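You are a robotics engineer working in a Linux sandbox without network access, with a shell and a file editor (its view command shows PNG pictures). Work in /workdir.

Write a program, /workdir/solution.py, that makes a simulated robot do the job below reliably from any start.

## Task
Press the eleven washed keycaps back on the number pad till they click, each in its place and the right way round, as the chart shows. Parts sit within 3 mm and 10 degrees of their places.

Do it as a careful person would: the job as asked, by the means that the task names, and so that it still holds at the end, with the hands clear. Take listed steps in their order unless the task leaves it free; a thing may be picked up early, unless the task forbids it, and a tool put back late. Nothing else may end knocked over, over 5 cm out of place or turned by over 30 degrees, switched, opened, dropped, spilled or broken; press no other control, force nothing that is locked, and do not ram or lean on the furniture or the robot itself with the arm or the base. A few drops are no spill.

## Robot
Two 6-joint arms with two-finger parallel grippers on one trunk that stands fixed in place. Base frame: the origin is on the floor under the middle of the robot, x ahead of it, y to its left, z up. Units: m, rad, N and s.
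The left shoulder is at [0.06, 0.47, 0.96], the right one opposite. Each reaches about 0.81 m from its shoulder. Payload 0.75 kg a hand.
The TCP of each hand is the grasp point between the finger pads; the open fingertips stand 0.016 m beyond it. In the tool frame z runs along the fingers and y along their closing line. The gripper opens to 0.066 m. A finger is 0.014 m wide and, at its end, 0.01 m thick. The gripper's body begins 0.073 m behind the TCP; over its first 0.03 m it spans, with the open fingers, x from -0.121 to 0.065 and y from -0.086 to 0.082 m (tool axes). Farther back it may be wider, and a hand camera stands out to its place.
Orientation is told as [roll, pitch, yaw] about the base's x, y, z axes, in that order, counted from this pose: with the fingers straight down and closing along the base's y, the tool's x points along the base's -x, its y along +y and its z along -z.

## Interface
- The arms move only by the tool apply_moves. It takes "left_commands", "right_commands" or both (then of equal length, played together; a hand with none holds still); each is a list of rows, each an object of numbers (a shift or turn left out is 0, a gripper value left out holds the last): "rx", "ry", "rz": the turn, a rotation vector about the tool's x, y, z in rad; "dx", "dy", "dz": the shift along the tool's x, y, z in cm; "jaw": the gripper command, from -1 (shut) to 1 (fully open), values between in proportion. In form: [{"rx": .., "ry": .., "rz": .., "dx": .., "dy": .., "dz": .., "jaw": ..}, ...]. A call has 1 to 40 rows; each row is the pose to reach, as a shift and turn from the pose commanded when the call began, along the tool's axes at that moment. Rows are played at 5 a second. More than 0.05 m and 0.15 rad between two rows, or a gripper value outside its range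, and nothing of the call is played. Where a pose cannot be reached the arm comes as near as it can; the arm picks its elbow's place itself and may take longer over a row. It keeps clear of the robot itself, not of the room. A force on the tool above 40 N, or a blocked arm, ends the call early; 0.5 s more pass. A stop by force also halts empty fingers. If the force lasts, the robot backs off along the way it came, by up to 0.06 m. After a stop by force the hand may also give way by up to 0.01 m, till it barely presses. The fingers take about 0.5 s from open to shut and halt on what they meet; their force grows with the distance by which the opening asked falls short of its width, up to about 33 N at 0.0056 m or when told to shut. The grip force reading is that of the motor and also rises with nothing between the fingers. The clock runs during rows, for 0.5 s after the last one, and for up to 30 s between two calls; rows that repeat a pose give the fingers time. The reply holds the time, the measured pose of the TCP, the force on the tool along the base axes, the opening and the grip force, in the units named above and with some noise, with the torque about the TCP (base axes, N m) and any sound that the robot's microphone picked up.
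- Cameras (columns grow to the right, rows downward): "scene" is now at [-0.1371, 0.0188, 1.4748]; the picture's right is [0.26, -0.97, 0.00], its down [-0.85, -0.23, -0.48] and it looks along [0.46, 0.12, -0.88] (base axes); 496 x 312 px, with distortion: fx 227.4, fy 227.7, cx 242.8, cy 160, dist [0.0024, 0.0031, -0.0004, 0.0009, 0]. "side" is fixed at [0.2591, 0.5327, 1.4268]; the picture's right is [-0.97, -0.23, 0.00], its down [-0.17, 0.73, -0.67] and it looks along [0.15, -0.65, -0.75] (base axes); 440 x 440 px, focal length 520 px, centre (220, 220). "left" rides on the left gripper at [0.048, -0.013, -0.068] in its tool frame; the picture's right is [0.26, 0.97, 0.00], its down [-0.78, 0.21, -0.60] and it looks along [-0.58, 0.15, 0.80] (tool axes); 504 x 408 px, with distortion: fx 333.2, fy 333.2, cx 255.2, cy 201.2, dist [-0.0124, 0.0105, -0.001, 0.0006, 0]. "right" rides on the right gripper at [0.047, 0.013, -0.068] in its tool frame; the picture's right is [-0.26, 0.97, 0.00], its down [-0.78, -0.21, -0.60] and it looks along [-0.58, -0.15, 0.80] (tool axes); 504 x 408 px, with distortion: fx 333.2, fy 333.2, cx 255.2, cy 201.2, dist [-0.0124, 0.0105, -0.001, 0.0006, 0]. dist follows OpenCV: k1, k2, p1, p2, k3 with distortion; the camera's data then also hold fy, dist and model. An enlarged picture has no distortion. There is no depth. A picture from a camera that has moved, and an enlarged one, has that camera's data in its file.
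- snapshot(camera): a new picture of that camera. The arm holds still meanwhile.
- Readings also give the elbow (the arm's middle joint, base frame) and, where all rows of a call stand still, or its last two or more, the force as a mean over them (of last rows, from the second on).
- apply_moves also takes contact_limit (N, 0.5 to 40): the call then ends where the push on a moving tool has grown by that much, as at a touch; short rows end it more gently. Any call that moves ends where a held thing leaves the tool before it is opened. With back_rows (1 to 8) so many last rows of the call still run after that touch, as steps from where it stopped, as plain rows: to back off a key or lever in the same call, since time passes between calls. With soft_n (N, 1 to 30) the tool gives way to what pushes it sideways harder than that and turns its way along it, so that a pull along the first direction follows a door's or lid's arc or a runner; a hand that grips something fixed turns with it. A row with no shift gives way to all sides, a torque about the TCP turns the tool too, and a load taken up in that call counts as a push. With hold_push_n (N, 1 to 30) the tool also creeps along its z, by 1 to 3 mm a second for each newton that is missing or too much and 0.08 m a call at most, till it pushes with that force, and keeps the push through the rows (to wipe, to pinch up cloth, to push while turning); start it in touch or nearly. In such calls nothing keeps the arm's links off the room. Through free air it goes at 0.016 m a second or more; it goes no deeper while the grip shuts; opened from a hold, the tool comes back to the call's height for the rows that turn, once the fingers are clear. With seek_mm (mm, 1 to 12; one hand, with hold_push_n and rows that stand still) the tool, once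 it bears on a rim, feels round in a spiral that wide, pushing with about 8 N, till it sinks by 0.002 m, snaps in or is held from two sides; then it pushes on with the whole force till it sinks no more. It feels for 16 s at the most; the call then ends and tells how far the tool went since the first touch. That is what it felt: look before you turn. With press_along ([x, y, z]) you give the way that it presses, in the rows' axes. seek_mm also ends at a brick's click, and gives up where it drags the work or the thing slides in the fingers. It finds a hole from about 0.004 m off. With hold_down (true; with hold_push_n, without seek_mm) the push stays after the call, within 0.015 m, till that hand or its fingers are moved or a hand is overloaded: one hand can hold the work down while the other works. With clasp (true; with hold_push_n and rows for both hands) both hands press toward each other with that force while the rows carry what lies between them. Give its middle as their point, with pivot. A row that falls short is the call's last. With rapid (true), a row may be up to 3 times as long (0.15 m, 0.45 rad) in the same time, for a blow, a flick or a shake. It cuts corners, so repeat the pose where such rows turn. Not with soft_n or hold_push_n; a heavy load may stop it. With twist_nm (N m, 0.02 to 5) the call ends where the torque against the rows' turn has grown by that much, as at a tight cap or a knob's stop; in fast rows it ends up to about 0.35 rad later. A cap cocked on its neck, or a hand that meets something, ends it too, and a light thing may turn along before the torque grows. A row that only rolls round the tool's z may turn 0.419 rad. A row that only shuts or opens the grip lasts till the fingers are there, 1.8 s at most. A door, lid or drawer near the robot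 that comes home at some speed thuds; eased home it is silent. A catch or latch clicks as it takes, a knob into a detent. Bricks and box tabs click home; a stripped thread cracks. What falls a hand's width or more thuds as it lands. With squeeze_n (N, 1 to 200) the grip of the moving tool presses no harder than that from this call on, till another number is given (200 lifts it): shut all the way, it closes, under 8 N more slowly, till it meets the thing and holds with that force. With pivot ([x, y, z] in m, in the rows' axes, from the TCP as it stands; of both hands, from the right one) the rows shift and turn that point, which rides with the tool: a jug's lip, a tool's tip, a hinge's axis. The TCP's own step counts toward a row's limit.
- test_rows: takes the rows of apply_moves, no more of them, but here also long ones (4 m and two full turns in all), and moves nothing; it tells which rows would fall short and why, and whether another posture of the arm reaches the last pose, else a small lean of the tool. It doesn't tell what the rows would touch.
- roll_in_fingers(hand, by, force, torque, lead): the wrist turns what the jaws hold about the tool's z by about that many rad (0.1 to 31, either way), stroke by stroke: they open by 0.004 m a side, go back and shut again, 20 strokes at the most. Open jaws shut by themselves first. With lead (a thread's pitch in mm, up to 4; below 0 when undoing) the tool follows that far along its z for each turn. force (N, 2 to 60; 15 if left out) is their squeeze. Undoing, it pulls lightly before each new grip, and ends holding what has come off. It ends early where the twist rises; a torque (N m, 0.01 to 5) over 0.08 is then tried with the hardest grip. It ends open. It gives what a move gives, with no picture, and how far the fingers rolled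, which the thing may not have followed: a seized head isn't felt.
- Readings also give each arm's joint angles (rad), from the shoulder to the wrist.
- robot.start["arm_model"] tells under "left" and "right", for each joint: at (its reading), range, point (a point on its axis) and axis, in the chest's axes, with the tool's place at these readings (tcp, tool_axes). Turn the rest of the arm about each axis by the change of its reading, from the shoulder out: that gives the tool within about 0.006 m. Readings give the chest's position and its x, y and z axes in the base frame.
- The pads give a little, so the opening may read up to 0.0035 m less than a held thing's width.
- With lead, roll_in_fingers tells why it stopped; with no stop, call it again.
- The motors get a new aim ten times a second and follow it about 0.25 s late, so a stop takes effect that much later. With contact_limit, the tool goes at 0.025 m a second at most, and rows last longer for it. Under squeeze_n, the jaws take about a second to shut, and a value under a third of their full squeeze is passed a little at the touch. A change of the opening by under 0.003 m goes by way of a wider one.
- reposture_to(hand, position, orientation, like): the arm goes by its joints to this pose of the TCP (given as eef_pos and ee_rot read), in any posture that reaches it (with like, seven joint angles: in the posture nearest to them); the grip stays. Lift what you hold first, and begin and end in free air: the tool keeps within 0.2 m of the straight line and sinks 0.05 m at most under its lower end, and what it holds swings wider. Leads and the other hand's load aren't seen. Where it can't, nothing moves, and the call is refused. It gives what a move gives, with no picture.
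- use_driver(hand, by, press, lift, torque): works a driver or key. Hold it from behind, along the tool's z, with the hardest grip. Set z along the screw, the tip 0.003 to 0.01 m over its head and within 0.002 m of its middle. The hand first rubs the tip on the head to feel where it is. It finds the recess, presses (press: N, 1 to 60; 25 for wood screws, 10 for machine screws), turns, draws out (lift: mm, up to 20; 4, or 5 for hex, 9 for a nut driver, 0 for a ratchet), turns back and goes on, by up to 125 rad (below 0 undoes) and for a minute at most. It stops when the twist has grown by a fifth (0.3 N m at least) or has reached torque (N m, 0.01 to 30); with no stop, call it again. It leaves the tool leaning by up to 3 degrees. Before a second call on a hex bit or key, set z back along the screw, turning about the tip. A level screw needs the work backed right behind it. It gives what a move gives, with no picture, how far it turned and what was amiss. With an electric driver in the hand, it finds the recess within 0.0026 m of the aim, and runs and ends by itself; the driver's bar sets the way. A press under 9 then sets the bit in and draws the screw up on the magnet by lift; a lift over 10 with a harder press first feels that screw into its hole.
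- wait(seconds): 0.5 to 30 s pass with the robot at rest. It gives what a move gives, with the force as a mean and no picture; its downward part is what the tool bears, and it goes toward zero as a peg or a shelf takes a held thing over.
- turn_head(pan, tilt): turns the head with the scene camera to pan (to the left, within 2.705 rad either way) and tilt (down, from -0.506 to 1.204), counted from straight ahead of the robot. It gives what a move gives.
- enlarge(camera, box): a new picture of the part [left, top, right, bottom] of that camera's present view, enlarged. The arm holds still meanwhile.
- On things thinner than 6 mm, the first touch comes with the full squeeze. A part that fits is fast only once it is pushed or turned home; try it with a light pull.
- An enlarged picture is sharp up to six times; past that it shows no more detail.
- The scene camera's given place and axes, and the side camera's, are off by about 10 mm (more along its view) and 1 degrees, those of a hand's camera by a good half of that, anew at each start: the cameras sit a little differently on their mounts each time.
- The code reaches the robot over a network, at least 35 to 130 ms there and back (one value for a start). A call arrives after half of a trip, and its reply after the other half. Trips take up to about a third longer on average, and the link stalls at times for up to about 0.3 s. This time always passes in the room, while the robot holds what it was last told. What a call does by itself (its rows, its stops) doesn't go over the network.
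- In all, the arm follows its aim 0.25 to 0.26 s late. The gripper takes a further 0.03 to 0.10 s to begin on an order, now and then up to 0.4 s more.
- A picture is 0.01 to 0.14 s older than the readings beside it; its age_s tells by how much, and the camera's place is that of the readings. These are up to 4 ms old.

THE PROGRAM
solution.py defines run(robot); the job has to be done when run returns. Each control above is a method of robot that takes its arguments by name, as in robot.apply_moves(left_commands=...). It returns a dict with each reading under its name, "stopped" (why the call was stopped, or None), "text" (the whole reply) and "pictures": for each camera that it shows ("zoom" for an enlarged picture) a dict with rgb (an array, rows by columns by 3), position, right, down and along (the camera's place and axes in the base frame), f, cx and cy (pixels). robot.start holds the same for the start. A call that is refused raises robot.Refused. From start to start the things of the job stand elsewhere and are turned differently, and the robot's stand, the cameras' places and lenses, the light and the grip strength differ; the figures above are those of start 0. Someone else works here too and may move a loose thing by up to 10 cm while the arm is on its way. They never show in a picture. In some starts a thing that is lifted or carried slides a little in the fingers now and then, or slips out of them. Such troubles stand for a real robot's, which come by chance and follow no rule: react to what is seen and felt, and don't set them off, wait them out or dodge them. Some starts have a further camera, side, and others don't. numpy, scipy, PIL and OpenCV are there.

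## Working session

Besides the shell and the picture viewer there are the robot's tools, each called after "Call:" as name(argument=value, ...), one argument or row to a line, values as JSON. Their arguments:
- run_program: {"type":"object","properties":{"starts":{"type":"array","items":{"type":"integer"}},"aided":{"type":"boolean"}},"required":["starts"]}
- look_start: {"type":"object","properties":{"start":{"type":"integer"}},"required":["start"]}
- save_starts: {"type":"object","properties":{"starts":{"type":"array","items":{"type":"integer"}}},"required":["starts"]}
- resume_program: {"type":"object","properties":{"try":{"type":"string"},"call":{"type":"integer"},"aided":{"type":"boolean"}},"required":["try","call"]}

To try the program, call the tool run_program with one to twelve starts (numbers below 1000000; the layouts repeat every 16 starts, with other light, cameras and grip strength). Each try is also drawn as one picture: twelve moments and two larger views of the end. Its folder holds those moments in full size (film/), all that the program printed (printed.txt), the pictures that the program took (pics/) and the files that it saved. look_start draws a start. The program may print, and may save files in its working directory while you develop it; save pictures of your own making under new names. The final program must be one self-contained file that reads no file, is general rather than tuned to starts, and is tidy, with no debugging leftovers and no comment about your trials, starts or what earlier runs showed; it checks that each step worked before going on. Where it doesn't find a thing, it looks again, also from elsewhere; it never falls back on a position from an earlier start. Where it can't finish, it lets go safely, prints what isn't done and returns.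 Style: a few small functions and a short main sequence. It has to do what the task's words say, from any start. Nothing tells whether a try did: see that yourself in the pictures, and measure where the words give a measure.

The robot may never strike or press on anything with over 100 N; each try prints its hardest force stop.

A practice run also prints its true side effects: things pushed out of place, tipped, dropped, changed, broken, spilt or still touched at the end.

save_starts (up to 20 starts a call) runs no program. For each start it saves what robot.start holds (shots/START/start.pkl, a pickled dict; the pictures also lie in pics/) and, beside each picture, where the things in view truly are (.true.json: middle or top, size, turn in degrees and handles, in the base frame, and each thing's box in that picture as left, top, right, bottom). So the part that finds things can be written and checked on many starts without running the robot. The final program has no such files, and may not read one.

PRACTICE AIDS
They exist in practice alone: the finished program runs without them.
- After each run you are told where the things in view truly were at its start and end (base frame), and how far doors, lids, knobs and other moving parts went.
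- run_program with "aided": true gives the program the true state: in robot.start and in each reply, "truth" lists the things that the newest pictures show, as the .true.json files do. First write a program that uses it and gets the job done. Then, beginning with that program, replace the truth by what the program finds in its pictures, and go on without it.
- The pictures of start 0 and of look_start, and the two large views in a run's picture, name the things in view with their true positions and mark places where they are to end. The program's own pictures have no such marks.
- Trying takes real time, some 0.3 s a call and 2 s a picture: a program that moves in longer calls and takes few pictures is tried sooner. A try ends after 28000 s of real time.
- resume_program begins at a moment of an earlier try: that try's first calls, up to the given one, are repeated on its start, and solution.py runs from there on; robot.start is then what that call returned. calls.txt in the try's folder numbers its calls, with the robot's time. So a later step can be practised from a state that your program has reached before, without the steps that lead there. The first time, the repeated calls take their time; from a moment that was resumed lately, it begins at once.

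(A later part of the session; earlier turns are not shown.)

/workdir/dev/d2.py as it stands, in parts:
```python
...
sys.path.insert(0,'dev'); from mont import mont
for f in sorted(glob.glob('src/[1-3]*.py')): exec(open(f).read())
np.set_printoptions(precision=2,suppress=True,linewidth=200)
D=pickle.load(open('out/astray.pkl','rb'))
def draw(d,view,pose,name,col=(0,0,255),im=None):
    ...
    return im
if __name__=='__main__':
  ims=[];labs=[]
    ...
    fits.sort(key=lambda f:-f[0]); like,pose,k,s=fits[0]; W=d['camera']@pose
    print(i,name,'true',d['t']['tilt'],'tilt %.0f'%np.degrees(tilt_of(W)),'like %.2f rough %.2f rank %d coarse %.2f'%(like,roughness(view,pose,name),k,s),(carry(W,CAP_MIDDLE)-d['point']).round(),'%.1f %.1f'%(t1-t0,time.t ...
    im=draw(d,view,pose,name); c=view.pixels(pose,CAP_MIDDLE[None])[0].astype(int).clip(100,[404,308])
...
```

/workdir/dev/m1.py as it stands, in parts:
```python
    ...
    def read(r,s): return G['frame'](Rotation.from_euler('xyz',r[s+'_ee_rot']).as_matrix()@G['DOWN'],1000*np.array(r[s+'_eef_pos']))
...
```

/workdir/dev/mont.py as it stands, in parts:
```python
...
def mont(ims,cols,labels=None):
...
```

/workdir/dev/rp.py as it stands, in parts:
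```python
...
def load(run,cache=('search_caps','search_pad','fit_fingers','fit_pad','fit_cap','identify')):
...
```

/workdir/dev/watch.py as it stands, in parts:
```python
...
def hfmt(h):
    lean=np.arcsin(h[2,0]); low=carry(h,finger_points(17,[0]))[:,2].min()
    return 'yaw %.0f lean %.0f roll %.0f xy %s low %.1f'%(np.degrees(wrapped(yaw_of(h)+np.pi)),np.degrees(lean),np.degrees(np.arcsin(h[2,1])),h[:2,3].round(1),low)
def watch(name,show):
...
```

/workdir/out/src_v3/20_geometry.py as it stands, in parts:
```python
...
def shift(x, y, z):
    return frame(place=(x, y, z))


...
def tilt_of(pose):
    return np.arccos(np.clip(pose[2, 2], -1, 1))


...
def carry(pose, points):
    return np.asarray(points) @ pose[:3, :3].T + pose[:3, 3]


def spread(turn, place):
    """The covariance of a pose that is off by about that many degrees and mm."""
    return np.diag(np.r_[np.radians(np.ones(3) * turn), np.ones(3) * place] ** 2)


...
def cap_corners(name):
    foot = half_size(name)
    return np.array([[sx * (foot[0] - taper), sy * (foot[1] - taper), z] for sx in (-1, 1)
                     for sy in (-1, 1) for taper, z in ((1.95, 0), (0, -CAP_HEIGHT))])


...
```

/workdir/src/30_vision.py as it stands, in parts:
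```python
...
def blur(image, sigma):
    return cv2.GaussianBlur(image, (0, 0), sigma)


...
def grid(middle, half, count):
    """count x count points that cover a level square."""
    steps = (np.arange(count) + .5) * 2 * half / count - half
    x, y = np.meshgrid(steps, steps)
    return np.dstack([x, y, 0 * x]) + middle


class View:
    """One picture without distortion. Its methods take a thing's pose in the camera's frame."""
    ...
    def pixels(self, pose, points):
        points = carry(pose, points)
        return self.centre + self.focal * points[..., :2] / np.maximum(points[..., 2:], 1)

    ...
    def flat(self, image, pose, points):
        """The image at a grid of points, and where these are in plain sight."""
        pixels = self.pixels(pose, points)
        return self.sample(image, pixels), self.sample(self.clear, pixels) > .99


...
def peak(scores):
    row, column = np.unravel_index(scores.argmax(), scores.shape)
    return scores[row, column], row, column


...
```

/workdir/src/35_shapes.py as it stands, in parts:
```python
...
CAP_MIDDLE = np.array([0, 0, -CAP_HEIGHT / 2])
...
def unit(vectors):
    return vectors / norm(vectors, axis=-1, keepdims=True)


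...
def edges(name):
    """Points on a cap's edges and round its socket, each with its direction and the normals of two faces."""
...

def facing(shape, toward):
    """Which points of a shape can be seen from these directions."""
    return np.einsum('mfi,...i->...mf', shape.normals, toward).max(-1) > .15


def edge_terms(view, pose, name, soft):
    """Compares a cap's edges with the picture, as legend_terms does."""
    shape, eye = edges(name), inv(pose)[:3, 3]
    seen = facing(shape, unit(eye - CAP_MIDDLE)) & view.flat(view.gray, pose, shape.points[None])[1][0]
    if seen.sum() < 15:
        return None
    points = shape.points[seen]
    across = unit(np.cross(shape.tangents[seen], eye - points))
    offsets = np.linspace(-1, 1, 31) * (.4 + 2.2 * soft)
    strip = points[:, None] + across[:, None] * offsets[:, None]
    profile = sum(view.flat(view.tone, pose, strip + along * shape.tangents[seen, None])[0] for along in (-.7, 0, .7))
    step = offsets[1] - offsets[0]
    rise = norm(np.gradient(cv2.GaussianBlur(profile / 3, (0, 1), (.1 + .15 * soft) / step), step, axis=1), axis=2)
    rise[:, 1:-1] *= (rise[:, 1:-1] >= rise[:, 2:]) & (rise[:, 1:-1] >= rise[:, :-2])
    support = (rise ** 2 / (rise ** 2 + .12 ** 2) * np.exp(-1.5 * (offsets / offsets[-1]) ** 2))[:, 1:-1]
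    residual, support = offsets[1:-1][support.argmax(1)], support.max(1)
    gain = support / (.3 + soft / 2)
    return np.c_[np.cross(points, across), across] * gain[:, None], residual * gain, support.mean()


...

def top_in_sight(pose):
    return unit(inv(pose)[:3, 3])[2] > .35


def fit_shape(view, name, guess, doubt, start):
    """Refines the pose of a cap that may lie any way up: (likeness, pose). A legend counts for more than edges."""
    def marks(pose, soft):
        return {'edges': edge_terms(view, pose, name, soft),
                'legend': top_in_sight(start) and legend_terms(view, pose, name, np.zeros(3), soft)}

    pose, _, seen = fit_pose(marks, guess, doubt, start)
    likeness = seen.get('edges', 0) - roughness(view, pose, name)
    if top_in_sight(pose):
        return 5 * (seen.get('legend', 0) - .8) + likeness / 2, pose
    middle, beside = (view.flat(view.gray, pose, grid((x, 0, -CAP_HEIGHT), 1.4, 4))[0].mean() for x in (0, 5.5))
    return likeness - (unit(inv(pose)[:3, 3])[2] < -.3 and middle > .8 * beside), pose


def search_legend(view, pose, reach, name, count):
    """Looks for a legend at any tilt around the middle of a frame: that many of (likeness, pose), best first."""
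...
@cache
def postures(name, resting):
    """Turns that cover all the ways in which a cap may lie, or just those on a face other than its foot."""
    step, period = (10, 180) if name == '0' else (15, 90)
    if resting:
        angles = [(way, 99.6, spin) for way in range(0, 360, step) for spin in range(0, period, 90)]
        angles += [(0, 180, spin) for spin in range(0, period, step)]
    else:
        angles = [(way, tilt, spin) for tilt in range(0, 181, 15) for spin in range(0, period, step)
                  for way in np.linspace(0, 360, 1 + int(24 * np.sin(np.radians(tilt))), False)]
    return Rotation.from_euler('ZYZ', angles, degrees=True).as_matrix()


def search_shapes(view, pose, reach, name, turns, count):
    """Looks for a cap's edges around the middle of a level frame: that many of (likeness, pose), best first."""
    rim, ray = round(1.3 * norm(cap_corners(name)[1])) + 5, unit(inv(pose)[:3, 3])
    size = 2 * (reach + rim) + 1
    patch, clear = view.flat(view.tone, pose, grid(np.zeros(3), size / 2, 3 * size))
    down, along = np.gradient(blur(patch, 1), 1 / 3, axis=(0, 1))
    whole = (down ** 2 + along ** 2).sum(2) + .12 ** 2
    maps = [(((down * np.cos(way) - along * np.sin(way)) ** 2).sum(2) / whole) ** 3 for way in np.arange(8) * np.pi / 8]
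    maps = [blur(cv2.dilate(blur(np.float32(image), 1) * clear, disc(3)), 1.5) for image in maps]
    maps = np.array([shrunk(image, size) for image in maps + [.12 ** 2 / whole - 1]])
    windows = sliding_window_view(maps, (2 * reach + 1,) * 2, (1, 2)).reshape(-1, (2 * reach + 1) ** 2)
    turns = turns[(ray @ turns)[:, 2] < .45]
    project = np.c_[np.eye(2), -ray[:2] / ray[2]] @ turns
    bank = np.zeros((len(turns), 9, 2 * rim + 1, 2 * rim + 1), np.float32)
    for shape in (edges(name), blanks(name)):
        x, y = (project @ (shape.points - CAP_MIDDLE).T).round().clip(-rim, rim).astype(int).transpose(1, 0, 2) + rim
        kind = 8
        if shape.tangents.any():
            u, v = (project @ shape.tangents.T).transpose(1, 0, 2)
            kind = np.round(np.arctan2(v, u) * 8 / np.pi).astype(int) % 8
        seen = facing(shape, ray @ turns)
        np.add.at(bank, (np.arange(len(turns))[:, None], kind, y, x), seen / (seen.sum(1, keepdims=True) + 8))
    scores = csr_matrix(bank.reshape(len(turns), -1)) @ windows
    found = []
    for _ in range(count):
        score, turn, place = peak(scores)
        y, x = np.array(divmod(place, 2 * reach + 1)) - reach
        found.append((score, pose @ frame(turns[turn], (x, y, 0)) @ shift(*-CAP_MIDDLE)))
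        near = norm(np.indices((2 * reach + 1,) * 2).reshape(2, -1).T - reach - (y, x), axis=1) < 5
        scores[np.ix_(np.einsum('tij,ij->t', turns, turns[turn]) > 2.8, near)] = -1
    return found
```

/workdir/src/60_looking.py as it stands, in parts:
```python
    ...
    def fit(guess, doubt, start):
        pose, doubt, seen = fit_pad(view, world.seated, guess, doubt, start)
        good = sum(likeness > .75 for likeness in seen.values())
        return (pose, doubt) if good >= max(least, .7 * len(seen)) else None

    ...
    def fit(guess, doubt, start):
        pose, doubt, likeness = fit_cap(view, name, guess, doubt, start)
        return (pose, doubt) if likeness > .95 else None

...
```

View /workdir/out/m.png

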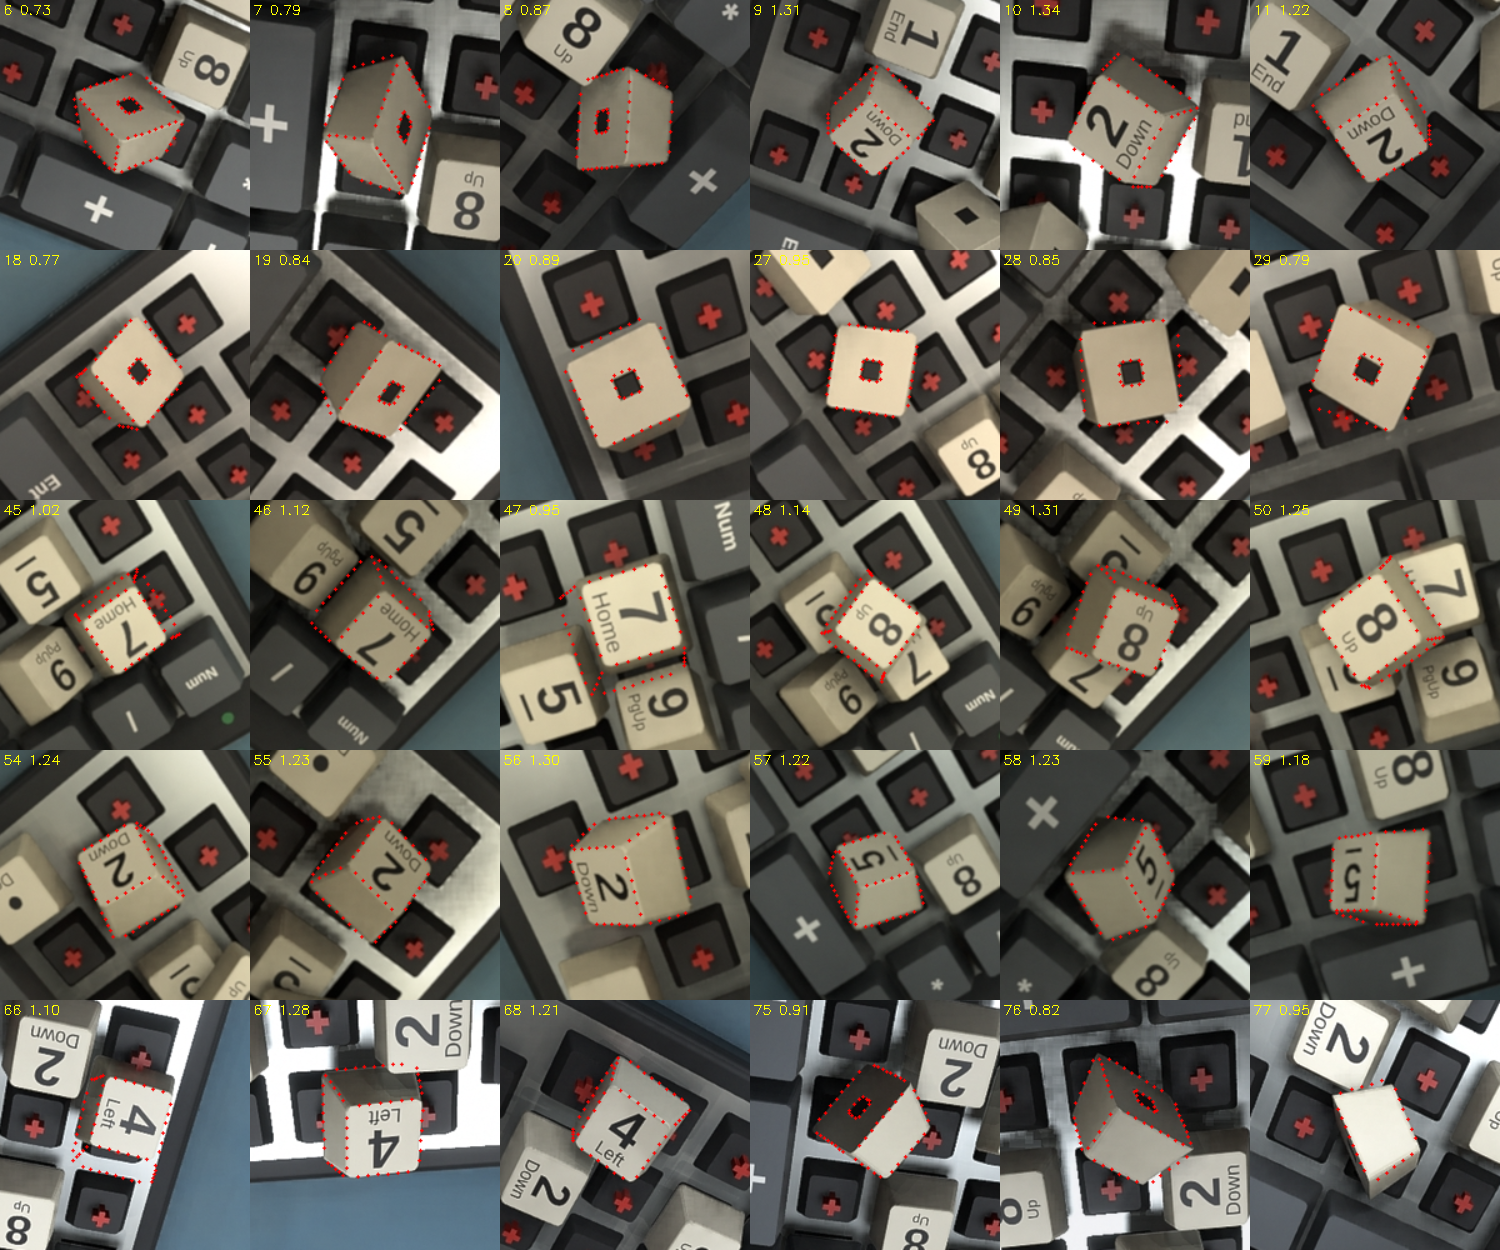

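```bash
cd /workdir && cp -r src out/src_v4 && python3 - <<'E'
import re
p='src/35_shapes.py'; s=open(p).read()
s=s.replace('''def facing(shape, toward):
    """Which points of a shape can be seen from these directions."""
    return np.einsum('mfi,...i->...mf', shape.normals, toward).max(-1) > .15
''','''def facing(shape, toward):
    """Which points of a shape can be seen from these directions: edges even at a glance, faces only fairly square."""
    return np.einsum('mfi,...i->...mf', shape.normals, toward).max(-1) > (.15 if shape.tangents.any() else .4)
''')
s=s.replace("return 5 * (seen.get('legend', 0) - .8) + likeness / 2, pose","return 5 * (seen.get('legend', 0) - .85) + likeness / 2, pose")
s+='''
def fit_askew(view, name, middle, reach, starts=()):
    """The likeliest way for a cap to lie near the middle of a level frame: (likeness, pose)."""
    trials = search_shapes(view, middle, reach, name, 24) + search_legend(view, middle, reach, name, 12)
    trials += [(0, start) for start in starts]
    for count in (5, 1):
        fits = [fit_shape(view, name, pose, spread(12, 4), pose) for _, pose in trials]
        trials = sorted(fits, key=lambda fit: -fit[0])[:count]
    return trials[0]


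def search_blobs(view, pose, reach):
    """Looks in the plane of `pose` for spots of a cap's size that stand out from the ground: points, best first."""
    points = grid(np.zeros(3), reach + 20, reach + 20)
    patch, clear = view.flat(blur(view.tone, view.focal / norm(pose[:3, 3])), pose, points)
    patch = np.uint8(patch * 45)
    odd = blur(norm(patch - np.float32(cv2.medianBlur(patch, 23)), axis=2) / 45 * clear, 2)[10:-10, 10:-10]
    found = []
    while odd.max() > .15:
        _, row, column = peak(odd)
        found.append(points[row + 10, column + 10])
        cv2.circle(odd, (int(column), int(row)), 12, 0, -1)
    return found

'''
s=s.replace('''def postures(name, resting):
    """Turns that cover all the ways in which a cap may lie, or just those on a face other than its foot."""
    step, period = (10, 180) if name == '0' else (15, 90)
    if resting:
        angles = [(way, 99.6, spin) for way in range(0, 360, step) for spin in range(0, period, 90)]
        angles += [(0, 180, spin) for spin in range(0, period, step)]
    else:
        angles = [(way, tilt, spin) for tilt in range(0, 181, 15) for spin in range(0, period, step)
                  for way in np.linspace(0, 360, 1 + int(24 * np.sin(np.radians(tilt))), False)]
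''','''def postures(name):
    """Turns that cover all the ways in which a cap may lie."""
    spins = range(0, 180, 10) if name == '0' else range(0, 90, 15)
    angles = [(way, tilt, spin) for tilt in np.linspace(0, 180, 12) for spin in spins
              for way in np.linspace(0, 360, 1 + int(24 * np.sin(np.radians(tilt))), False)]
''')
s=s.replace("def search_shapes(view, pose, reach, name, turns, count):","def search_shapes(view, pose, reach, name, count):")
s=s.replace("turns = turns[(ray @ turns)[:, 2] < .45]","turns = postures(name)[(ray @ postures(name))[:, 2] < .45]")
open(p,'w').write(s)
E
cat > dev/d3.py <<'E'
import pickle,glob,sys,time,numpy as np,cv2
sys.path.insert(0,'dev'); from mont import mont
for f in sorted(glob.glob('src/[1-3]*.py')): exec(open(f).read())
np.set_printoptions(precision=2,suppress=True,linewidth=200)
D=pickle.load(open('out/astray.pkl','rb'))
def draw(d,view,pose,name,col=(0,0,255),im=None):
    im=d['pic']['rgb'][...,::-1].copy() if im is None else im
    sh=edges(name); seen=facing(sh,unit(inv(pose)[:3,3]-CAP_MIDDLE))
    for p in view.pixels(pose,sh.points[seen]): cv2.circle(im,(int(round(p[0])),int(round(p[1]))),1,col,-1)
    return im
if __name__=='__main__':
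  ims=[];labs=[]; mode=sys.argv[1]; rng=np.random.default_rng(0)
  I=[i for i,d in enumerate(D) if (d['t']['centre'][2]>.755)==('pad' in mode)][eval(sys.argv[2])]
  for i in I:
    d=D[i]; name=d['name']; view=View(d['pic']); view.clear=np.float32(d['clear']); onpad=d['t']['centre'][2]>.755
    point=d['point'].copy(); point[2]=d['bench']+(25 if onpad else 7); t0=time.time()
    if 'neg' in mode:
        a=rng.uniform(0,6.3); point+=[38*np.cos(a),38*np.sin(a),0]
    else: point[:2]+=rng.uniform(-10,10,2)
    like,pose=fit_askew(view,name,inv(d['camera'])@shift(*point),16); W=d['camera']@pose
    print(i,name,'true',d['t']['tilt'],'tilt %.0f'%np.degrees(tilt_of(W)),'like %.2f'%like,(carry(W,CAP_MIDDLE)-d['point']).round(),'low %.1f'%(carry(W,cap_corners(name))[:,2].min()-d['bench']),'%.1fs'%(time.time()-t0))
    im=draw(d,view,pose,name); c=view.pixels(pose,CAP_MIDDLE[None])[0].astype(int).clip(100,[404,308])
    ims.append(cv2.resize(im[c[1]-100:c[1]+100,c[0]-100:c[0]+100],(200,200))); labs.append('%d %.2f'%(i,like))
  cv2.imwrite(sys.argv[3],mont(ims[:40],8,labs))
E
python3 dev/d3.py bench "slice(0,40)" out/m.png > out/a.txt & python3 dev/d3.py padneg "slice(0,40)" out/m2.png > out/b.txt; wait; cat out/a.txt; cut -d' ' -f1,7,8,9-14 out/b.txt | paste - - -
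```

```text
0 0 true 100 tilt 76 like 0.90 [ 2. -0.  2.] low -2.0 9.5s
1 0 true 100 tilt 79 like 0.88 [ 2. -2.  5.] low 2.6 11.0s
2 0 true 100 tilt 96 like 0.84 [ 1. -1. -2.] low -4.4 21.1s
3 4 true 180 tilt 178 like 0.98 [-3. -1.  3.] low 2.7 9.7s
4 4 true 180 tilt 178 like 0.96 [-2. -0.  1.] low 0.7 7.0s
5 4 true 180 tilt 179 like 0.98 [-1.  1.  0.] low 0.3 3.7s
12 3 true 100 tilt 102 like 0.93 [-0.  1. -1.] low -1.1 7.9s
13 3 true 100 tilt 99 like 1.11 [ 0.  1. -2.] low -1.8 16.9s
14 3 true 100 tilt 99 like 1.10 [ 0.  2. -2.] low -1.9 9.3s
15 . true 100 tilt 100 like 0.95 [ 1.  1. -0.] low -0.4 5.5s
16 . true 100 tilt 103 like 0.99 [-1.  0.  4.] low 3.1 5.0s
17 . true 100 tilt 100 like 0.93 [ 1.  1. -2.] low -1.8 14.8s
21 . true 100 tilt 100 like 0.94 [ 1.  3. -1.] low -1.4 3.7s
22 . true 100 tilt 99 like 0.87 [ 1.  4. -0.] low -0.2 5.9s
23 . true 100 tilt 100 like 0.80 [ 1.  3. -1.] low -1.3 12.1s
24 0 true 180 tilt 178 like 0.99 [ 2. -1.  2.] low 1.8 9.3s
25 0 true 180 tilt 178 like 0.98 [ 0. -3.  1.] low 0.8 10.5s
26 0 true 180 tilt 177 like 0.99 [ 3. -3.  1.] low 0.9 10.2s
30 3 true 100 tilt 99 like 0.92 [ 4.  1. -2.] low -2.5 13.0s
31 3 true 100 tilt 89 like 0.95 [ 1.  2. -8.] low -9.9 7.6s
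32 3 true 100 tilt 95 like 0.97 [ 3. -1. -1.] low -3.7 10.6s
33 9 true 100 tilt 99 like 0.96 [ 3. -0.  2.] low 1.3 7.3s
34 9 true 100 tilt 100 like 0.96 [ 3. -2. -1.] low -0.9 6.6s
35 9 true 100 tilt 89 like 0.95 [ 7.  0. -2.] low -5.7 5.7s
36 4 true 100 tilt 97 like 0.99 [-2.  1.  2.] low 1.0 17.0s
37 4 true 100 tilt 100 like 0.92 [-1.  1. -1.] low -1.0 3.7s
38 4 true 100 tilt 99 like 0.95 [-1.  1. -1.] low -1.3 2.7s
39 3 true 180 tilt 177 like 0.99 [-2.  1.  2.] low 1.8 1.5s
40 3 true 180 tilt 180 like 0.97 [-1.  2.  0.] low 0.6 2.6s
41 3 true 180 tilt 179 like 0.98 [-1.  2.  1.] low 0.8 1.9s
42 1 true 180 tilt 179 like 0.98 [0. 2. 3.] low 3.3 3.8s
43 1 true 180 tilt 179 like 0.98 [-0.  1.  1.] low 1.6 3.3s
44 1 true 180 tilt 179 like 0.99 [1. 2. 1.] low 0.8 3.0s
51 0 true 100 tilt 100 like 0.95 [ 1.  0. -0.] low -0.5 5.9s
52 0 true 100 tilt 99 like 0.95 [-0.  1.  1.] low 0.8 1.9s
53 0 true 100 tilt 105 like 0.82 [1. 0. 4.] low -5.4 2.5s
60 9 true 100 tilt 98 like 0.95 [ 2.  0. -2.] low -2.4 1.9s
61 9 true 100 tilt 99 like 0.94 [ 1.  1. -1.] low -0.8 2.9s
62 9 true 100 tilt 97 like 0.99 [0. 1. 1.] low 0.6 1.7s
63 6 true 180 tilt 178 like 0.97 [-1. -0.  3.] low 3.2 2.9s
6 like 0.52 [-14. -45.  -0.] low 12.6	7 like 0.62 [ 3. 27.  8.] low	8 like 0.73 [16. 11. 13.] low 26.7 4.9s
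9 like 0.74 [40. -3. -3.] low 10.7 4.0s	10 like 0.68 [ 19. -48.   1.]	11 like 0.67 [39. -3.  2.] low 15.0
18 like 0.35 [-28. -17.   4.] low	19 like 0.74 [ -3. -31.   4.]	20 like 0.30 [-20.  -3.   4.]
27 like 0.67 [ 29. -30.   3.]	28 like 0.72 [ 27. -28.   5.]	29 like 0.65 [43. 12.  4.] low 17.1
45 like 0.46 [ 19. -25.  -0.] low	46 like 0.61 [23. -4. -7.] low 5.1 4.5s	47 like 0.81 [  2. -46.  
48 like 0.47 [ 33.  34. -11.] low	49 like 0.73 [ 13. -23.  -5.] low	50 like 0.55 [-44. -24. -11.] low 12.9 12.0s
54 like 0.88 [-24.  44.   3.]	55 like 0.48 [-19.  20.   3.]	56 like 0.66 [54. -2.  0.] low 13.6
57 like 0.47 [22. 14. -8.] low 7.4 6.9s	58 like 0.72 [-14. -18.  -5.] low 11.2	59 like 0.73 [ -6. -15.  16.] low
66 like 0.87 [-45. -32.  -0.] low 13.8	67 like 0.37 [-18.   9.  -0.]	68 like 0.67 [51.  2.  3.] low
75 like 0.79 [41. -8. -6.] low 10.3 8.1s	76 like 0.75 [  1. -25.  -4.]	77 like 0.60 [-17. -39.  -4.] low 10.9
```

View /workdir/out/m2.png

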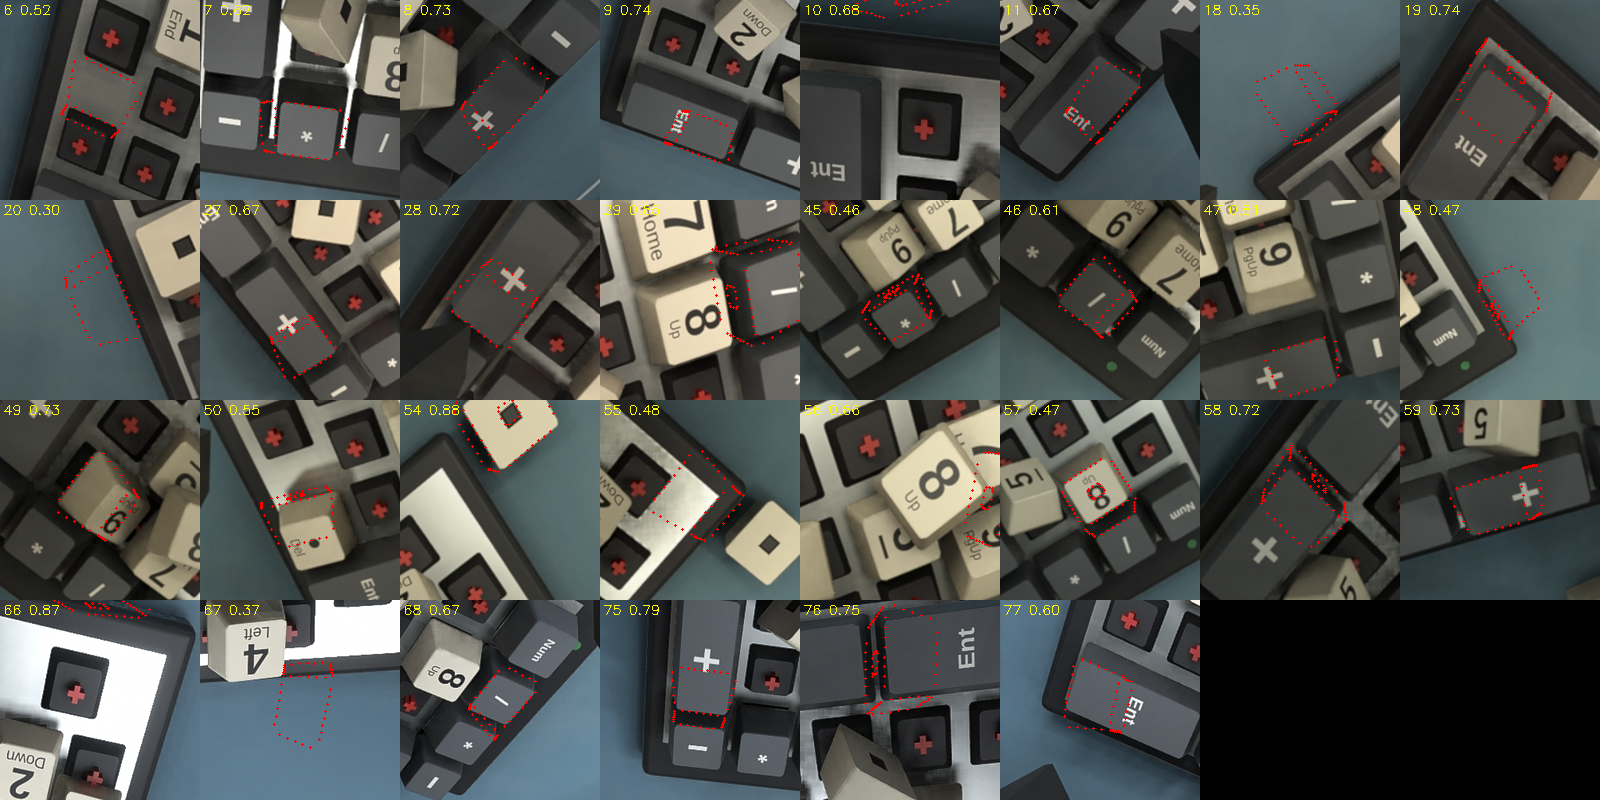

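View /workdir/out/m.png

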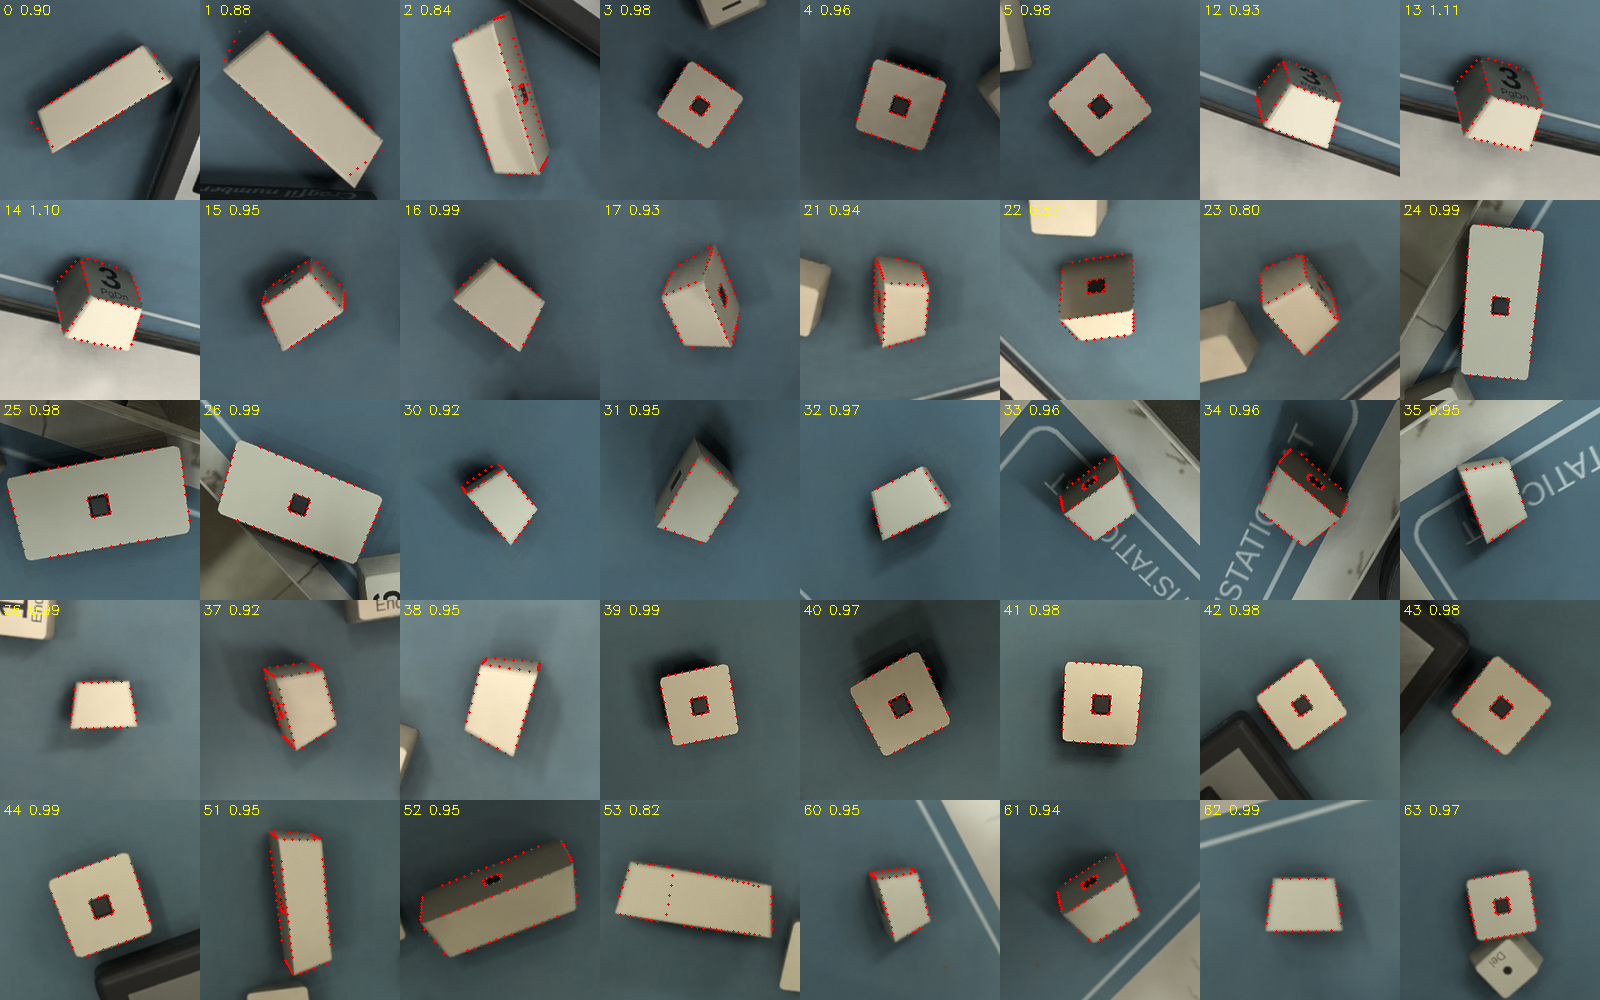

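```bash
cd /workdir && python3 - <<'E'
p='src/35_shapes.py'; s=open(p).read()
s=s.replace('''    spins = range(0, 180, 10) if name == '0' else range(0, 90, 15)
    angles = [(way, tilt, spin) for tilt in np.linspace(0, 180, 12) for spin in spins
              for way in np.linspace(0, 360, 1 + int(24 * np.sin(np.radians(tilt))), False)]
    return Rotation.from_euler('ZYZ', angles, degrees=True).as_matrix()
''','''    step, pitches = (7.5, [*range(-30, 31, 10), 80]) if name == '0' else (15, range(-30, 31, 15))
    angles = list(product(np.arange(0, 360, step), pitches, np.linspace(0, 180, 12)))
    return Rotation.from_euler('ZYX', angles, degrees=True).as_matrix()
''')
s=s.replace('''    bank = np.zeros((len(turns), 9, 2 * rim + 1, 2 * rim + 1), np.float32)
    for shape''','''    scores = 0
    for shape''')
s=s.replace('''        seen = facing(shape, ray @ turns)
        np.add.at(bank, (np.arange(len(turns))[:, None], kind, y, x), seen / (seen.sum(1, keepdims=True) + 8))
    scores = csr_matrix(bank.reshape(len(turns), -1)) @ windows
''','''        seen, cell = facing(shape, ray @ turns), (kind * (2 * rim + 1) + y) * (2 * rim + 1) + x
        weights = np.float32(seen / (seen.sum(1, keepdims=True) + 8))[seen]
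        scores += csr_matrix((weights, (seen.nonzero()[0], cell[seen])), (len(turns), len(windows))) @ windows
''')
s=s.replace('''    seen = facing(shape, unit(eye - CAP_MIDDLE)) & view.flat(view.gray, pose, shape.points[None])[1][0]
    if seen.sum() < 15:
''','''    front = facing(shape, unit(eye - CAP_MIDDLE))
    seen = front & view.flat(view.gray, pose, shape.points[None])[1][0]
    if seen.sum() <= .6 * front.sum():
''')
s=s.replace('''def top_in_sight(pose):''','''def brightness(view, pose, name):
    """How light the lighter parts of a cap are in the picture."""
    return np.percentile(view.flat(view.gray, pose, .7 * (edges(name).points[None] - CAP_MIDDLE) + CAP_MIDDLE)[0], 80)


def top_in_sight(pose):''')
open(p,'w').write(s)
p='dev/d3.py'; s=open(p).read()
s=s.replace("'%.1fs'%(time.time()-t0))","'br %.0f med %.0f'%(brightness(view,pose,name),np.median(view.gray)),'%.1fs'%(time.time()-t0))")
open(p,'w').write(s)
E
export OMP_NUM_THREADS=1 OPENBLAS_NUM_THREADS=1; (python3 dev/d3.py bench "slice(0,60)" out/m.png > out/a.txt) & (python3 dev/d3.py padneg "slice(0,40)" out/m2.png > out/b.txt;python3 dev/d3.py pad "slice(0,40)" out/m3.png > out/c.txt); wait; echo BENCH; awk '{printf "%s %s t%s/%s L%s br%s/%s %s | ", $1,$2,$4,$6,$8,$(NF-3),$(NF-1),$NF}' out/a.txt; echo; echo NEG; awk '{printf "%s L%s br%s/%s | ", $1,$8,$(NF-3),$(NF-1)}' out/b.txt; echo; echo PAD;  awk '{printf "%s %s t%s/%s L%s br%s/%s | ", $1,$2,$4,$6,$8,$(NF-3),$(NF-1)}' out/c.txt
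```

```text
BENCH
0 0 t100/97 L0.98 br182/92 2.3s | 1 0 t100/79 L0.88 br175/86 1.6s | 2 0 t100/97 L0.85 br191/100 2.7s | 3 4 t180/178 L0.98 br143/76 2.9s | 4 4 t180/179 L0.96 br131/81 1.9s | 5 4 t180/178 L0.98 br157/82 1.6s | 12 3 t100/102 L0.93 br226/116 1.6s | 13 3 t100/99 L1.11 br213/115 2.7s | 14 3 t100/99 L1.10 br234/127 2.3s | 15 . t100/100 L0.95 br172/90 1.0s | 16 . t100/103 L0.99 br165/87 2.1s | 17 . t100/100 L0.93 br173/89 2.5s | 21 . t100/100 L0.94 br196/107 1.5s | 22 . t100/99 L0.87 br178/122 1.9s | 23 . t100/100 L0.80 br178/98 1.6s | 24 0 t180/178 L0.99 br172/92 1.7s | 25 0 t180/178 L0.98 br162/92 2.3s | 26 0 t180/177 L0.99 br178/96 3.1s | 30 3 t100/97 L0.91 br195/98 2.3s | 31 3 t100/99 L0.92 br154/87 1.7s | 32 3 t100/106 L0.98 br184/93 1.8s | 33 9 t100/99 L0.96 br176/86 2.2s | 34 9 t100/100 L0.96 br143/91 1.6s | 35 9 t100/100 L0.84 br189/98 1.5s | 36 4 t100/97 L0.99 br222/109 2.7s | 37 4 t100/100 L0.92 br183/93 2.6s | 38 4 t100/99 L0.96 br230/124 1.6s | 39 3 t180/177 L0.99 br168/81 2.0s | 40 3 t180/180 L0.97 br134/83 2.4s | 41 3 t180/179 L0.98 br195/97 1.8s | 42 1 t180/178 L0.98 br185/98 2.9s | 43 1 t180/179 L0.98 br149/79 2.8s | 44 1 t180/179 L0.99 br179/93 3.8s | 51 0 t100/99 L0.89 br169/83 2.7s | 52 0 t100/79 L0.69 br124/70 2.1s | 53 0 t100/70 L0.86 br173/87 2.2s | 60 9 t100/98 L0.95 br174/92 1.6s | 61 9 t100/99 L0.94 br149/82 1.6s | 62 9 t100/97 L0.99 br179/96 2.0s | 63 6 t180/179 L0.97 br165/87 1.2s | 64 6 t180/178 L0.94 br171/81 2.2s | 65 6 t180/179 L0.98 br174/96 1.0s | 69 5 t180/179 L0.99 br205/111 1.5s | 70 5 t180/178 L0.99 br156/87 1.0s | 71 5 t180/180 L0.99 br209/110 1.7s | 72 1 t180/179 L0.99 br198/94 1.2s | 73 1 t180/179 L0.98 br154/97 2.4s | 74 1 t180/178 L0.98 br201/95 1.3s | 78 3 t100/99 L0.94 br164/104 2.1s | 79 3 t100/100 L0.78 br206/127 1.0s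 | 80 3 t100/99 L0.93 br141/85 2.1s | 
NEG
6 L0.65 br171/87 | 7 L0.79 br105/75 | 8 L0.71 br60/67 | 9 L0.78 br90/80 | 10 L0.72 br62/66 | 11 L0.78 br63/73 | 18 L0.47 br96/97 | 19 L0.72 br75/79 | 20 L0.30 br89/83 | 27 L0.67 br82/97 | 28 L0.72 br69/78 | 29 L0.71 br108/83 | 45 L0.67 br71/89 | 46 L0.61 br63/78 | 47 L0.76 br75/73 | 48 L0.47 br103/86 | 49 L0.73 br122/86 | 50 L0.44 br141/75 | 54 L0.94 br198/82 | 55 L0.48 br76/74 | 56 L0.68 br216/78 | 57 L0.61 br172/70 | 58 L0.74 br61/58 | 59 L0.77 br72/62 | 66 L0.75 br244/118 | 67 L0.37 br117/116 | 68 L0.66 br101/82 | 75 L0.78 br95/91 | 76 L0.73 br74/75 | 77 L0.69 br98/95 | 
PAD
6 9 t114/115 L0.82 br143/87 | 7 9 t114/116 L0.78 br131/75 | 8 9 t114/114 L0.87 br132/67 | 9 2 t20/20 L1.06 br170/80 | 10 2 t20/20 L1.09 br163/66 | 11 2 t20/20 L1.08 br160/73 | 18 2 t141/143 L0.92 br196/97 | 19 2 t141/143 L0.86 br158/79 | 20 2 t141/141 L0.93 br181/83 | 27 6 t151/150 L0.96 br212/97 | 28 6 t151/149 L0.92 br168/78 | 29 6 t151/152 L0.94 br184/83 | 45 7 t14/23 L1.05 br205/89 | 46 7 t14/41 L0.59 br146/78 | 47 7 t14/26 L1.12 br213/73 | 48 8 t17/17 L1.15 br215/86 | 49 8 t17/18 L1.17 br159/86 | 50 8 t17/6 L1.11 br204/75 | 54 2 t44/45 L1.07 br165/82 | 55 2 t44/83 L0.61 br134/74 | 56 2 t44/44 L1.13 br160/78 | 57 5 t58/58 L1.14 br151/70 | 58 5 t58/58 L0.98 br123/58 | 59 5 t58/59 L1.16 br147/62 | 66 4 t14/29 L0.91 br227/118 | 67 4 t14/16 L0.98 br214/116 | 68 4 t14/33 L1.07 br186/82 | 75 6 t101/101 L0.91 br204/91 | 76 6 t101/100 L0.95 br160/75 | 77 6 t101/100 L0.97 br239/95 | 
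```

```bash
cd /workdir && grep -h "lies" runs/02[0-2]_*/printed.txt | sed 's/.*lies//' | python3 -c "
import sys,re,numpy as np
np.set_printoptions(precision=1,suppress=True,linewidth=200)
R=[]
for l in sys.stdin:
    m=re.match(r' xyz \[(.*?)\] rot \[(.*?)\] (.*)',l)
    if m: R.append(list(map(float,(m[1]+' '+m[2]).split())))
    else: print(l.strip())
R=np.array(R); print(len(R)); print(np.percentile(R,[0,5,50,95,100],axis=0))
"; grep -h -B3 -A3 "low -2[0-9]" runs/022_start3/printed.txt; grep -h click runs/021_*/printed.txt | cut -c1-60 | paste - - - -
```

```text
False ([360.0, 28.0, 763.0], 42, -92.0, 0.773)
False ([435.0, 96.0, 763.0], 48, -86.0, 0.773)
False ([378.0, 74.0, 746.0], 0, 136.0, 0.751)
61
[[-0.4 -1.2 -0.3 -1.  -1.  -3. ]
 [-0.2 -0.4  1.  -1.  -1.  -1. ]
 [ 0.  -0.1  1.3  0.   0.   0. ]
 [ 0.3  0.4  1.7  0.   1.   5. ]
 [ 1.   0.7  1.9  1.   1.   7. ]]
 154 #70   SETBACK stopped in row 10 (left hand): the held thing left the tool; the commanded pose is now the measured one
 156 #72 == 1 left cost 0.0 yaw 0 lean 0 roll  at [354. 133.] 
 173 #82   held yaw -0 lean 0 roll 0 xy [-0.2  0. ] low -8.6 w 16.6 n3
 206 #104   let go yaw -1 lean 38 roll -1 xy [-2.4 -0.2] low -23.2 from xyz [-3.   0.2 16. ] rot [-1. -7. -0.] elbow 0.69 n10
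 213 #109   lies False ([378.0, 74.0, 746.0], 0, 136.0, 0.751)
 213 #109   SETBACK the cap does not lie on its stem
 213 #109 == 2 left cost 0.8 yaw -180 lean -16  at [251. -18.] 
 170 #89   click n2 F [4.5, 3.0, 14.2]	 236 #130   click n3 F [-2.3, -2.4, 11.2]	 288 #168   click n5 F [2.9, 3.1, 12.9]	 329 #198   click n1 F [-4.3, -2.2, 13.9]
 397 #240   click n4 F [-1.8, -2.6, 5.2]	 514 #306   click n2 F [-0.3, -3.4, 13.1]	 576 #346   click n1 F [1.7, 1.1, 10.4]	 636 #386   click n5 F [5.3, 5.0, 13.0]
 740 #447   SETBACK 9 the cap does not click n4 ([523.0, -10	 753 #456   click n3 F [-1.1, -0.1, 12.3]	 841 #507   click n1 F [-1.0, 0.2, 12.9]	 933 #557   click n1 F [2.7, 1.9, 12.6]
 179 #94   click n2 F [-4.7, -1.8, 13.0]	 265 #143   click n1 F [8.7, 9.9, 11.3]	 327 #183   click n2 F [-2.2, -4.3, 11.3]	 434 #245   click n4 F [1.4, -0.9, 12.8]
 482 #279   click n1 F [2.1, 0.3, 13.1]	 532 #315   click n1 F [0.8, -2.4, 11.4]	 263 #132   click n1 F [-1.7, 2.5, 11.5]	 305 #163   click n1 F [2.2, -0.4, 14.4]
 350 #195   click n4 F [-2.4, 2.5, 10.7]	 407 #234   click n4 F [3.1, -2.4, 11.7]	 467 #273   click n3 F [2.0, -2.5, 13.5]	 508 #302   click n1 F [2.0, -0.3, 12.3]
 599 #354   click n1 F [1.3, -0.9, 12.1]	 642 #386   click n1 F [1.7, 1.0, 7.8]	 693 #418   click n3 F [-4.6, 4.6, 11.7]	 737 #449   click n2 F [1.6, -1.2, 11.2]
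 783 #480   click n3 F [4.2, -1.7, 14.0]	 200 #98   click n2 F [0.3, -2.6, 12.2]	 298 #151   click n1 F [0.8, 0.1, 13.0]	 335 #180   click n2 F [1.9, 2.0, 13.7]
 374 #209   click n1 F [2.6, 2.1, 14.2]			
```

```bash
cd /workdir && grep -A8 "== 9" runs/021_start1/printed.txt | head -12; python3 dev/lg.py 021_start1 722 756 out/m.png; grep -h "lies xyz" runs/02[0-2]_*/printed.txt | awk -F'[][]' '{split($2,a," "); if (a[3]<0.95) print}'; python3 - <<'E'
import pickle,glob,collections
C=collections.Counter()
for f in glob.glob('/workdir/runs/02[01]_*/log.pkl'):
    s,log=pickle.load(open(f,'rb'))
    for n,k,r in log:
        for l in r.get('text','').split('\n'):
            if l.startswith('heard'): C[l]+=1
        if r.get('stopped'): C[r['stopped'][:90]]+=1
for k,v in C.most_common(): print(v,k)
E
```

```text
 636 #386 == 9 left cost 1.1 yaw 90 lean -23 ro at [481.  -3.] RELAY
 658 #398   held yaw 90 lean -23 roll -0 xy [0.  5.8] low -8.0 w 15.3 n3
 664 #400   let go yaw 90 lean -23 roll -0 xy [0.  5.8] low -8.0 from xyz [-95.4 -57.3 -16.7] rot [ -0.   0. -52.] elbow 0.99 n1
 667 #402 == 9 right cost 1.7 yaw -180 lean -23  at [489.   3.] 
 697 #418   held yaw -179 lean -23 roll -0 xy [-5.7  0.1] low -8.9 w 15.9 n7
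 718 #432   let go yaw -180 lean -23 roll -0 xy [-5.7  0.1] low -8.8 from xyz [ 0.7 -0.5  9.8] rot [-0.  0. -0.] elbow 1.08 n7
 724 #437   lies xyz [0.3 0.3 1.1] rot [ 0. -0. -0.] ([524.0, -104.0, 764.0], 0, -99.0, 0.77)
 740 #447   SETBACK 9 the cap does not click n4 ([523.0, -104.0, 764.0], 0, -93.0, 0.77)
 742 #450   lies xyz [-0.1 -0.3  1.2] rot [0. 0. 6.] ([523.0, -104.0, 764.0], 0, -93.0, 0.77)
 753 #456   click n3 F [-1.1, -0.1, 12.3]
 753 #456 == 1 left cost 1.8 yaw -180 lean -16  at [493.  47.] RELAY
 775 #468   held yaw -180 lean -16 roll 1 xy [-5.6  0.3] low -9.0 w 16.1 n3
433 722.3 apply r 7 [ 530.7 -110.3  810.8] [  5.8 -23.9  77. ] F [-2.7 -1.8 -1.1] w 21.0 0.0  
434 724.4 apply r 5 [ 531.  -111.   811.3] [  6.  -24.   76.5] F [-1.1 -1.8 -0.7] w 45.7 0.1  
435 pic right [16, 0, 504, 395]
436 pic right [158, 15, 305, 133]
437 727.2 apply r 7 [ 530.3 -109.2  795.2] [  6.2 -24.2  76.6] F [ 2.9  1.4 -1.1] w 0.0 25.3  
438 729.2 apply r 7 [ 528.6 -113.6  792.7] [  6.4 -23.8  76.5] F [ 0.7  0.3 -1.3] w 0.0 25.9  
439 731.2 apply r 7 [ 529.1 -109.2  797.1] [  6.  -24.2  76.6] F [ 1.4 -0.1 -1.3] w 0.0 25.7  
440 733.2 apply r 7 [ 529.5 -112.   796.3] [  6.2 -24.1  76.4] F [ 0.9  0.9 -0.5] w 0.0 25.7  
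441 734.2 apply r 2 [ 529.4 -115.4  789.6] [  5.8 -23.2  76.8] F [-0.3 -0.1  5.5] w 0.0 26.1  
442 735.2 apply r 2 [ 528.7 -117.2  787.6] [  5.  -22.3  78. ] F [-2.6 -0.7 13.5] w 0.0 25.9  
443 736.1 apply r 2 [ 528.4 -118.2  787.1] [  3.7 -21.1  79.8] F [-0.2  1.  21.5] w 0.0 26.2  
444 737.1 apply r 2 [ 528.  -118.4  786.7] [  2.7 -20.1  81. ] F [-3.3  0.5 25.5] w 0.0 26.0  
445 738.1 apply r 2 [ 527.5 -119.   786.6] [  1.9 -19.1  82.3] F [ 2.1  5.9 29.2] w 0.0 25.6  
446 740.1 apply r 7 [ 531.2 -112.8  815.4] [  5.8 -24.3  76.3] F [ 2.7  0.9 -0.5] w 0.0 25.4  
447 742.0 apply r 5 [ 527.6 -107.8  813.2] [  6.3 -24.1  76.8] F [-3.3 -1.8 -0.9] w 45.6 0.1  
448 pic right [0, 0, 504, 408]
449 pic right [141, 6, 292, 128]
450 745.2 apply r 7 [ 529.7 -108.4  796.7] [  6.2 -23.9  76.6] F [-4.1 -2.4  0.2] w 0.0 25.3  
451 747.2 apply r 7 [ 530.8 -109.4  796.8] [  6.1 -24.2  76.4] F [-1.7 -0.9 -0.4] w 0.0 25.5  
452 749.2 apply r 7 [ 529.  -110.7  794.9] [  6.3 -24.1  76.6] F [ 2.1  2.4 -0.5] w 0.0 25.9  
453 750.2 apply r 2 [ 529.1 -114.1  789.6] [  5.7 -23.2  77.1] F [0.7 0.8 5.4] w 0.0 25.6  
454 751.2 apply r 2 [ 528.6 -114.9  787.9] [  5.  -22.5  78.2] F [-1.1 -0.1 12.3] w 0.0 26.3  ['heard: snap']
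455 753.2 apply r 7 [ 532.7 -112.2  812.7] [  6.  -24.4  76.5] F [ 4.9  2.2 -1.7] w 0.0 25.7  
 386 #234   lies xyz [ 0.3 -0.5  0.8] rot [ 0. -0. -0.] ([505.0, -101.0, 764.0], 0, -100.0, 0.77)
 834 #503   lies xyz [ 1.  -1.2  0.7] rot [-0. -0. -1.] ([491.0, -61.0, 764.0], 0, -100.0, 0.77)
 240 #127   lies xyz [-0.   0.4 -0.3] rot [-0. -0.  0.] ([455.0, -23.0, 764.0], 0, -65.0, 0.77)
49 heard: snap
3 stopped in row 7 (right hand): the held thing left the tool; the commanded pose is now the
1 stopped in row 4 (right hand): the held thing left the tool; the commanded pose is now the
1 stopped in row 6 (right hand): the held thing left the tool; the commanded pose is now the
1 stopped in row 1 (right hand): the held thing left the tool; the commanded pose is now the
1 stopped in row 5 (right hand): the held thing left the tool; the commanded pose is now the
```

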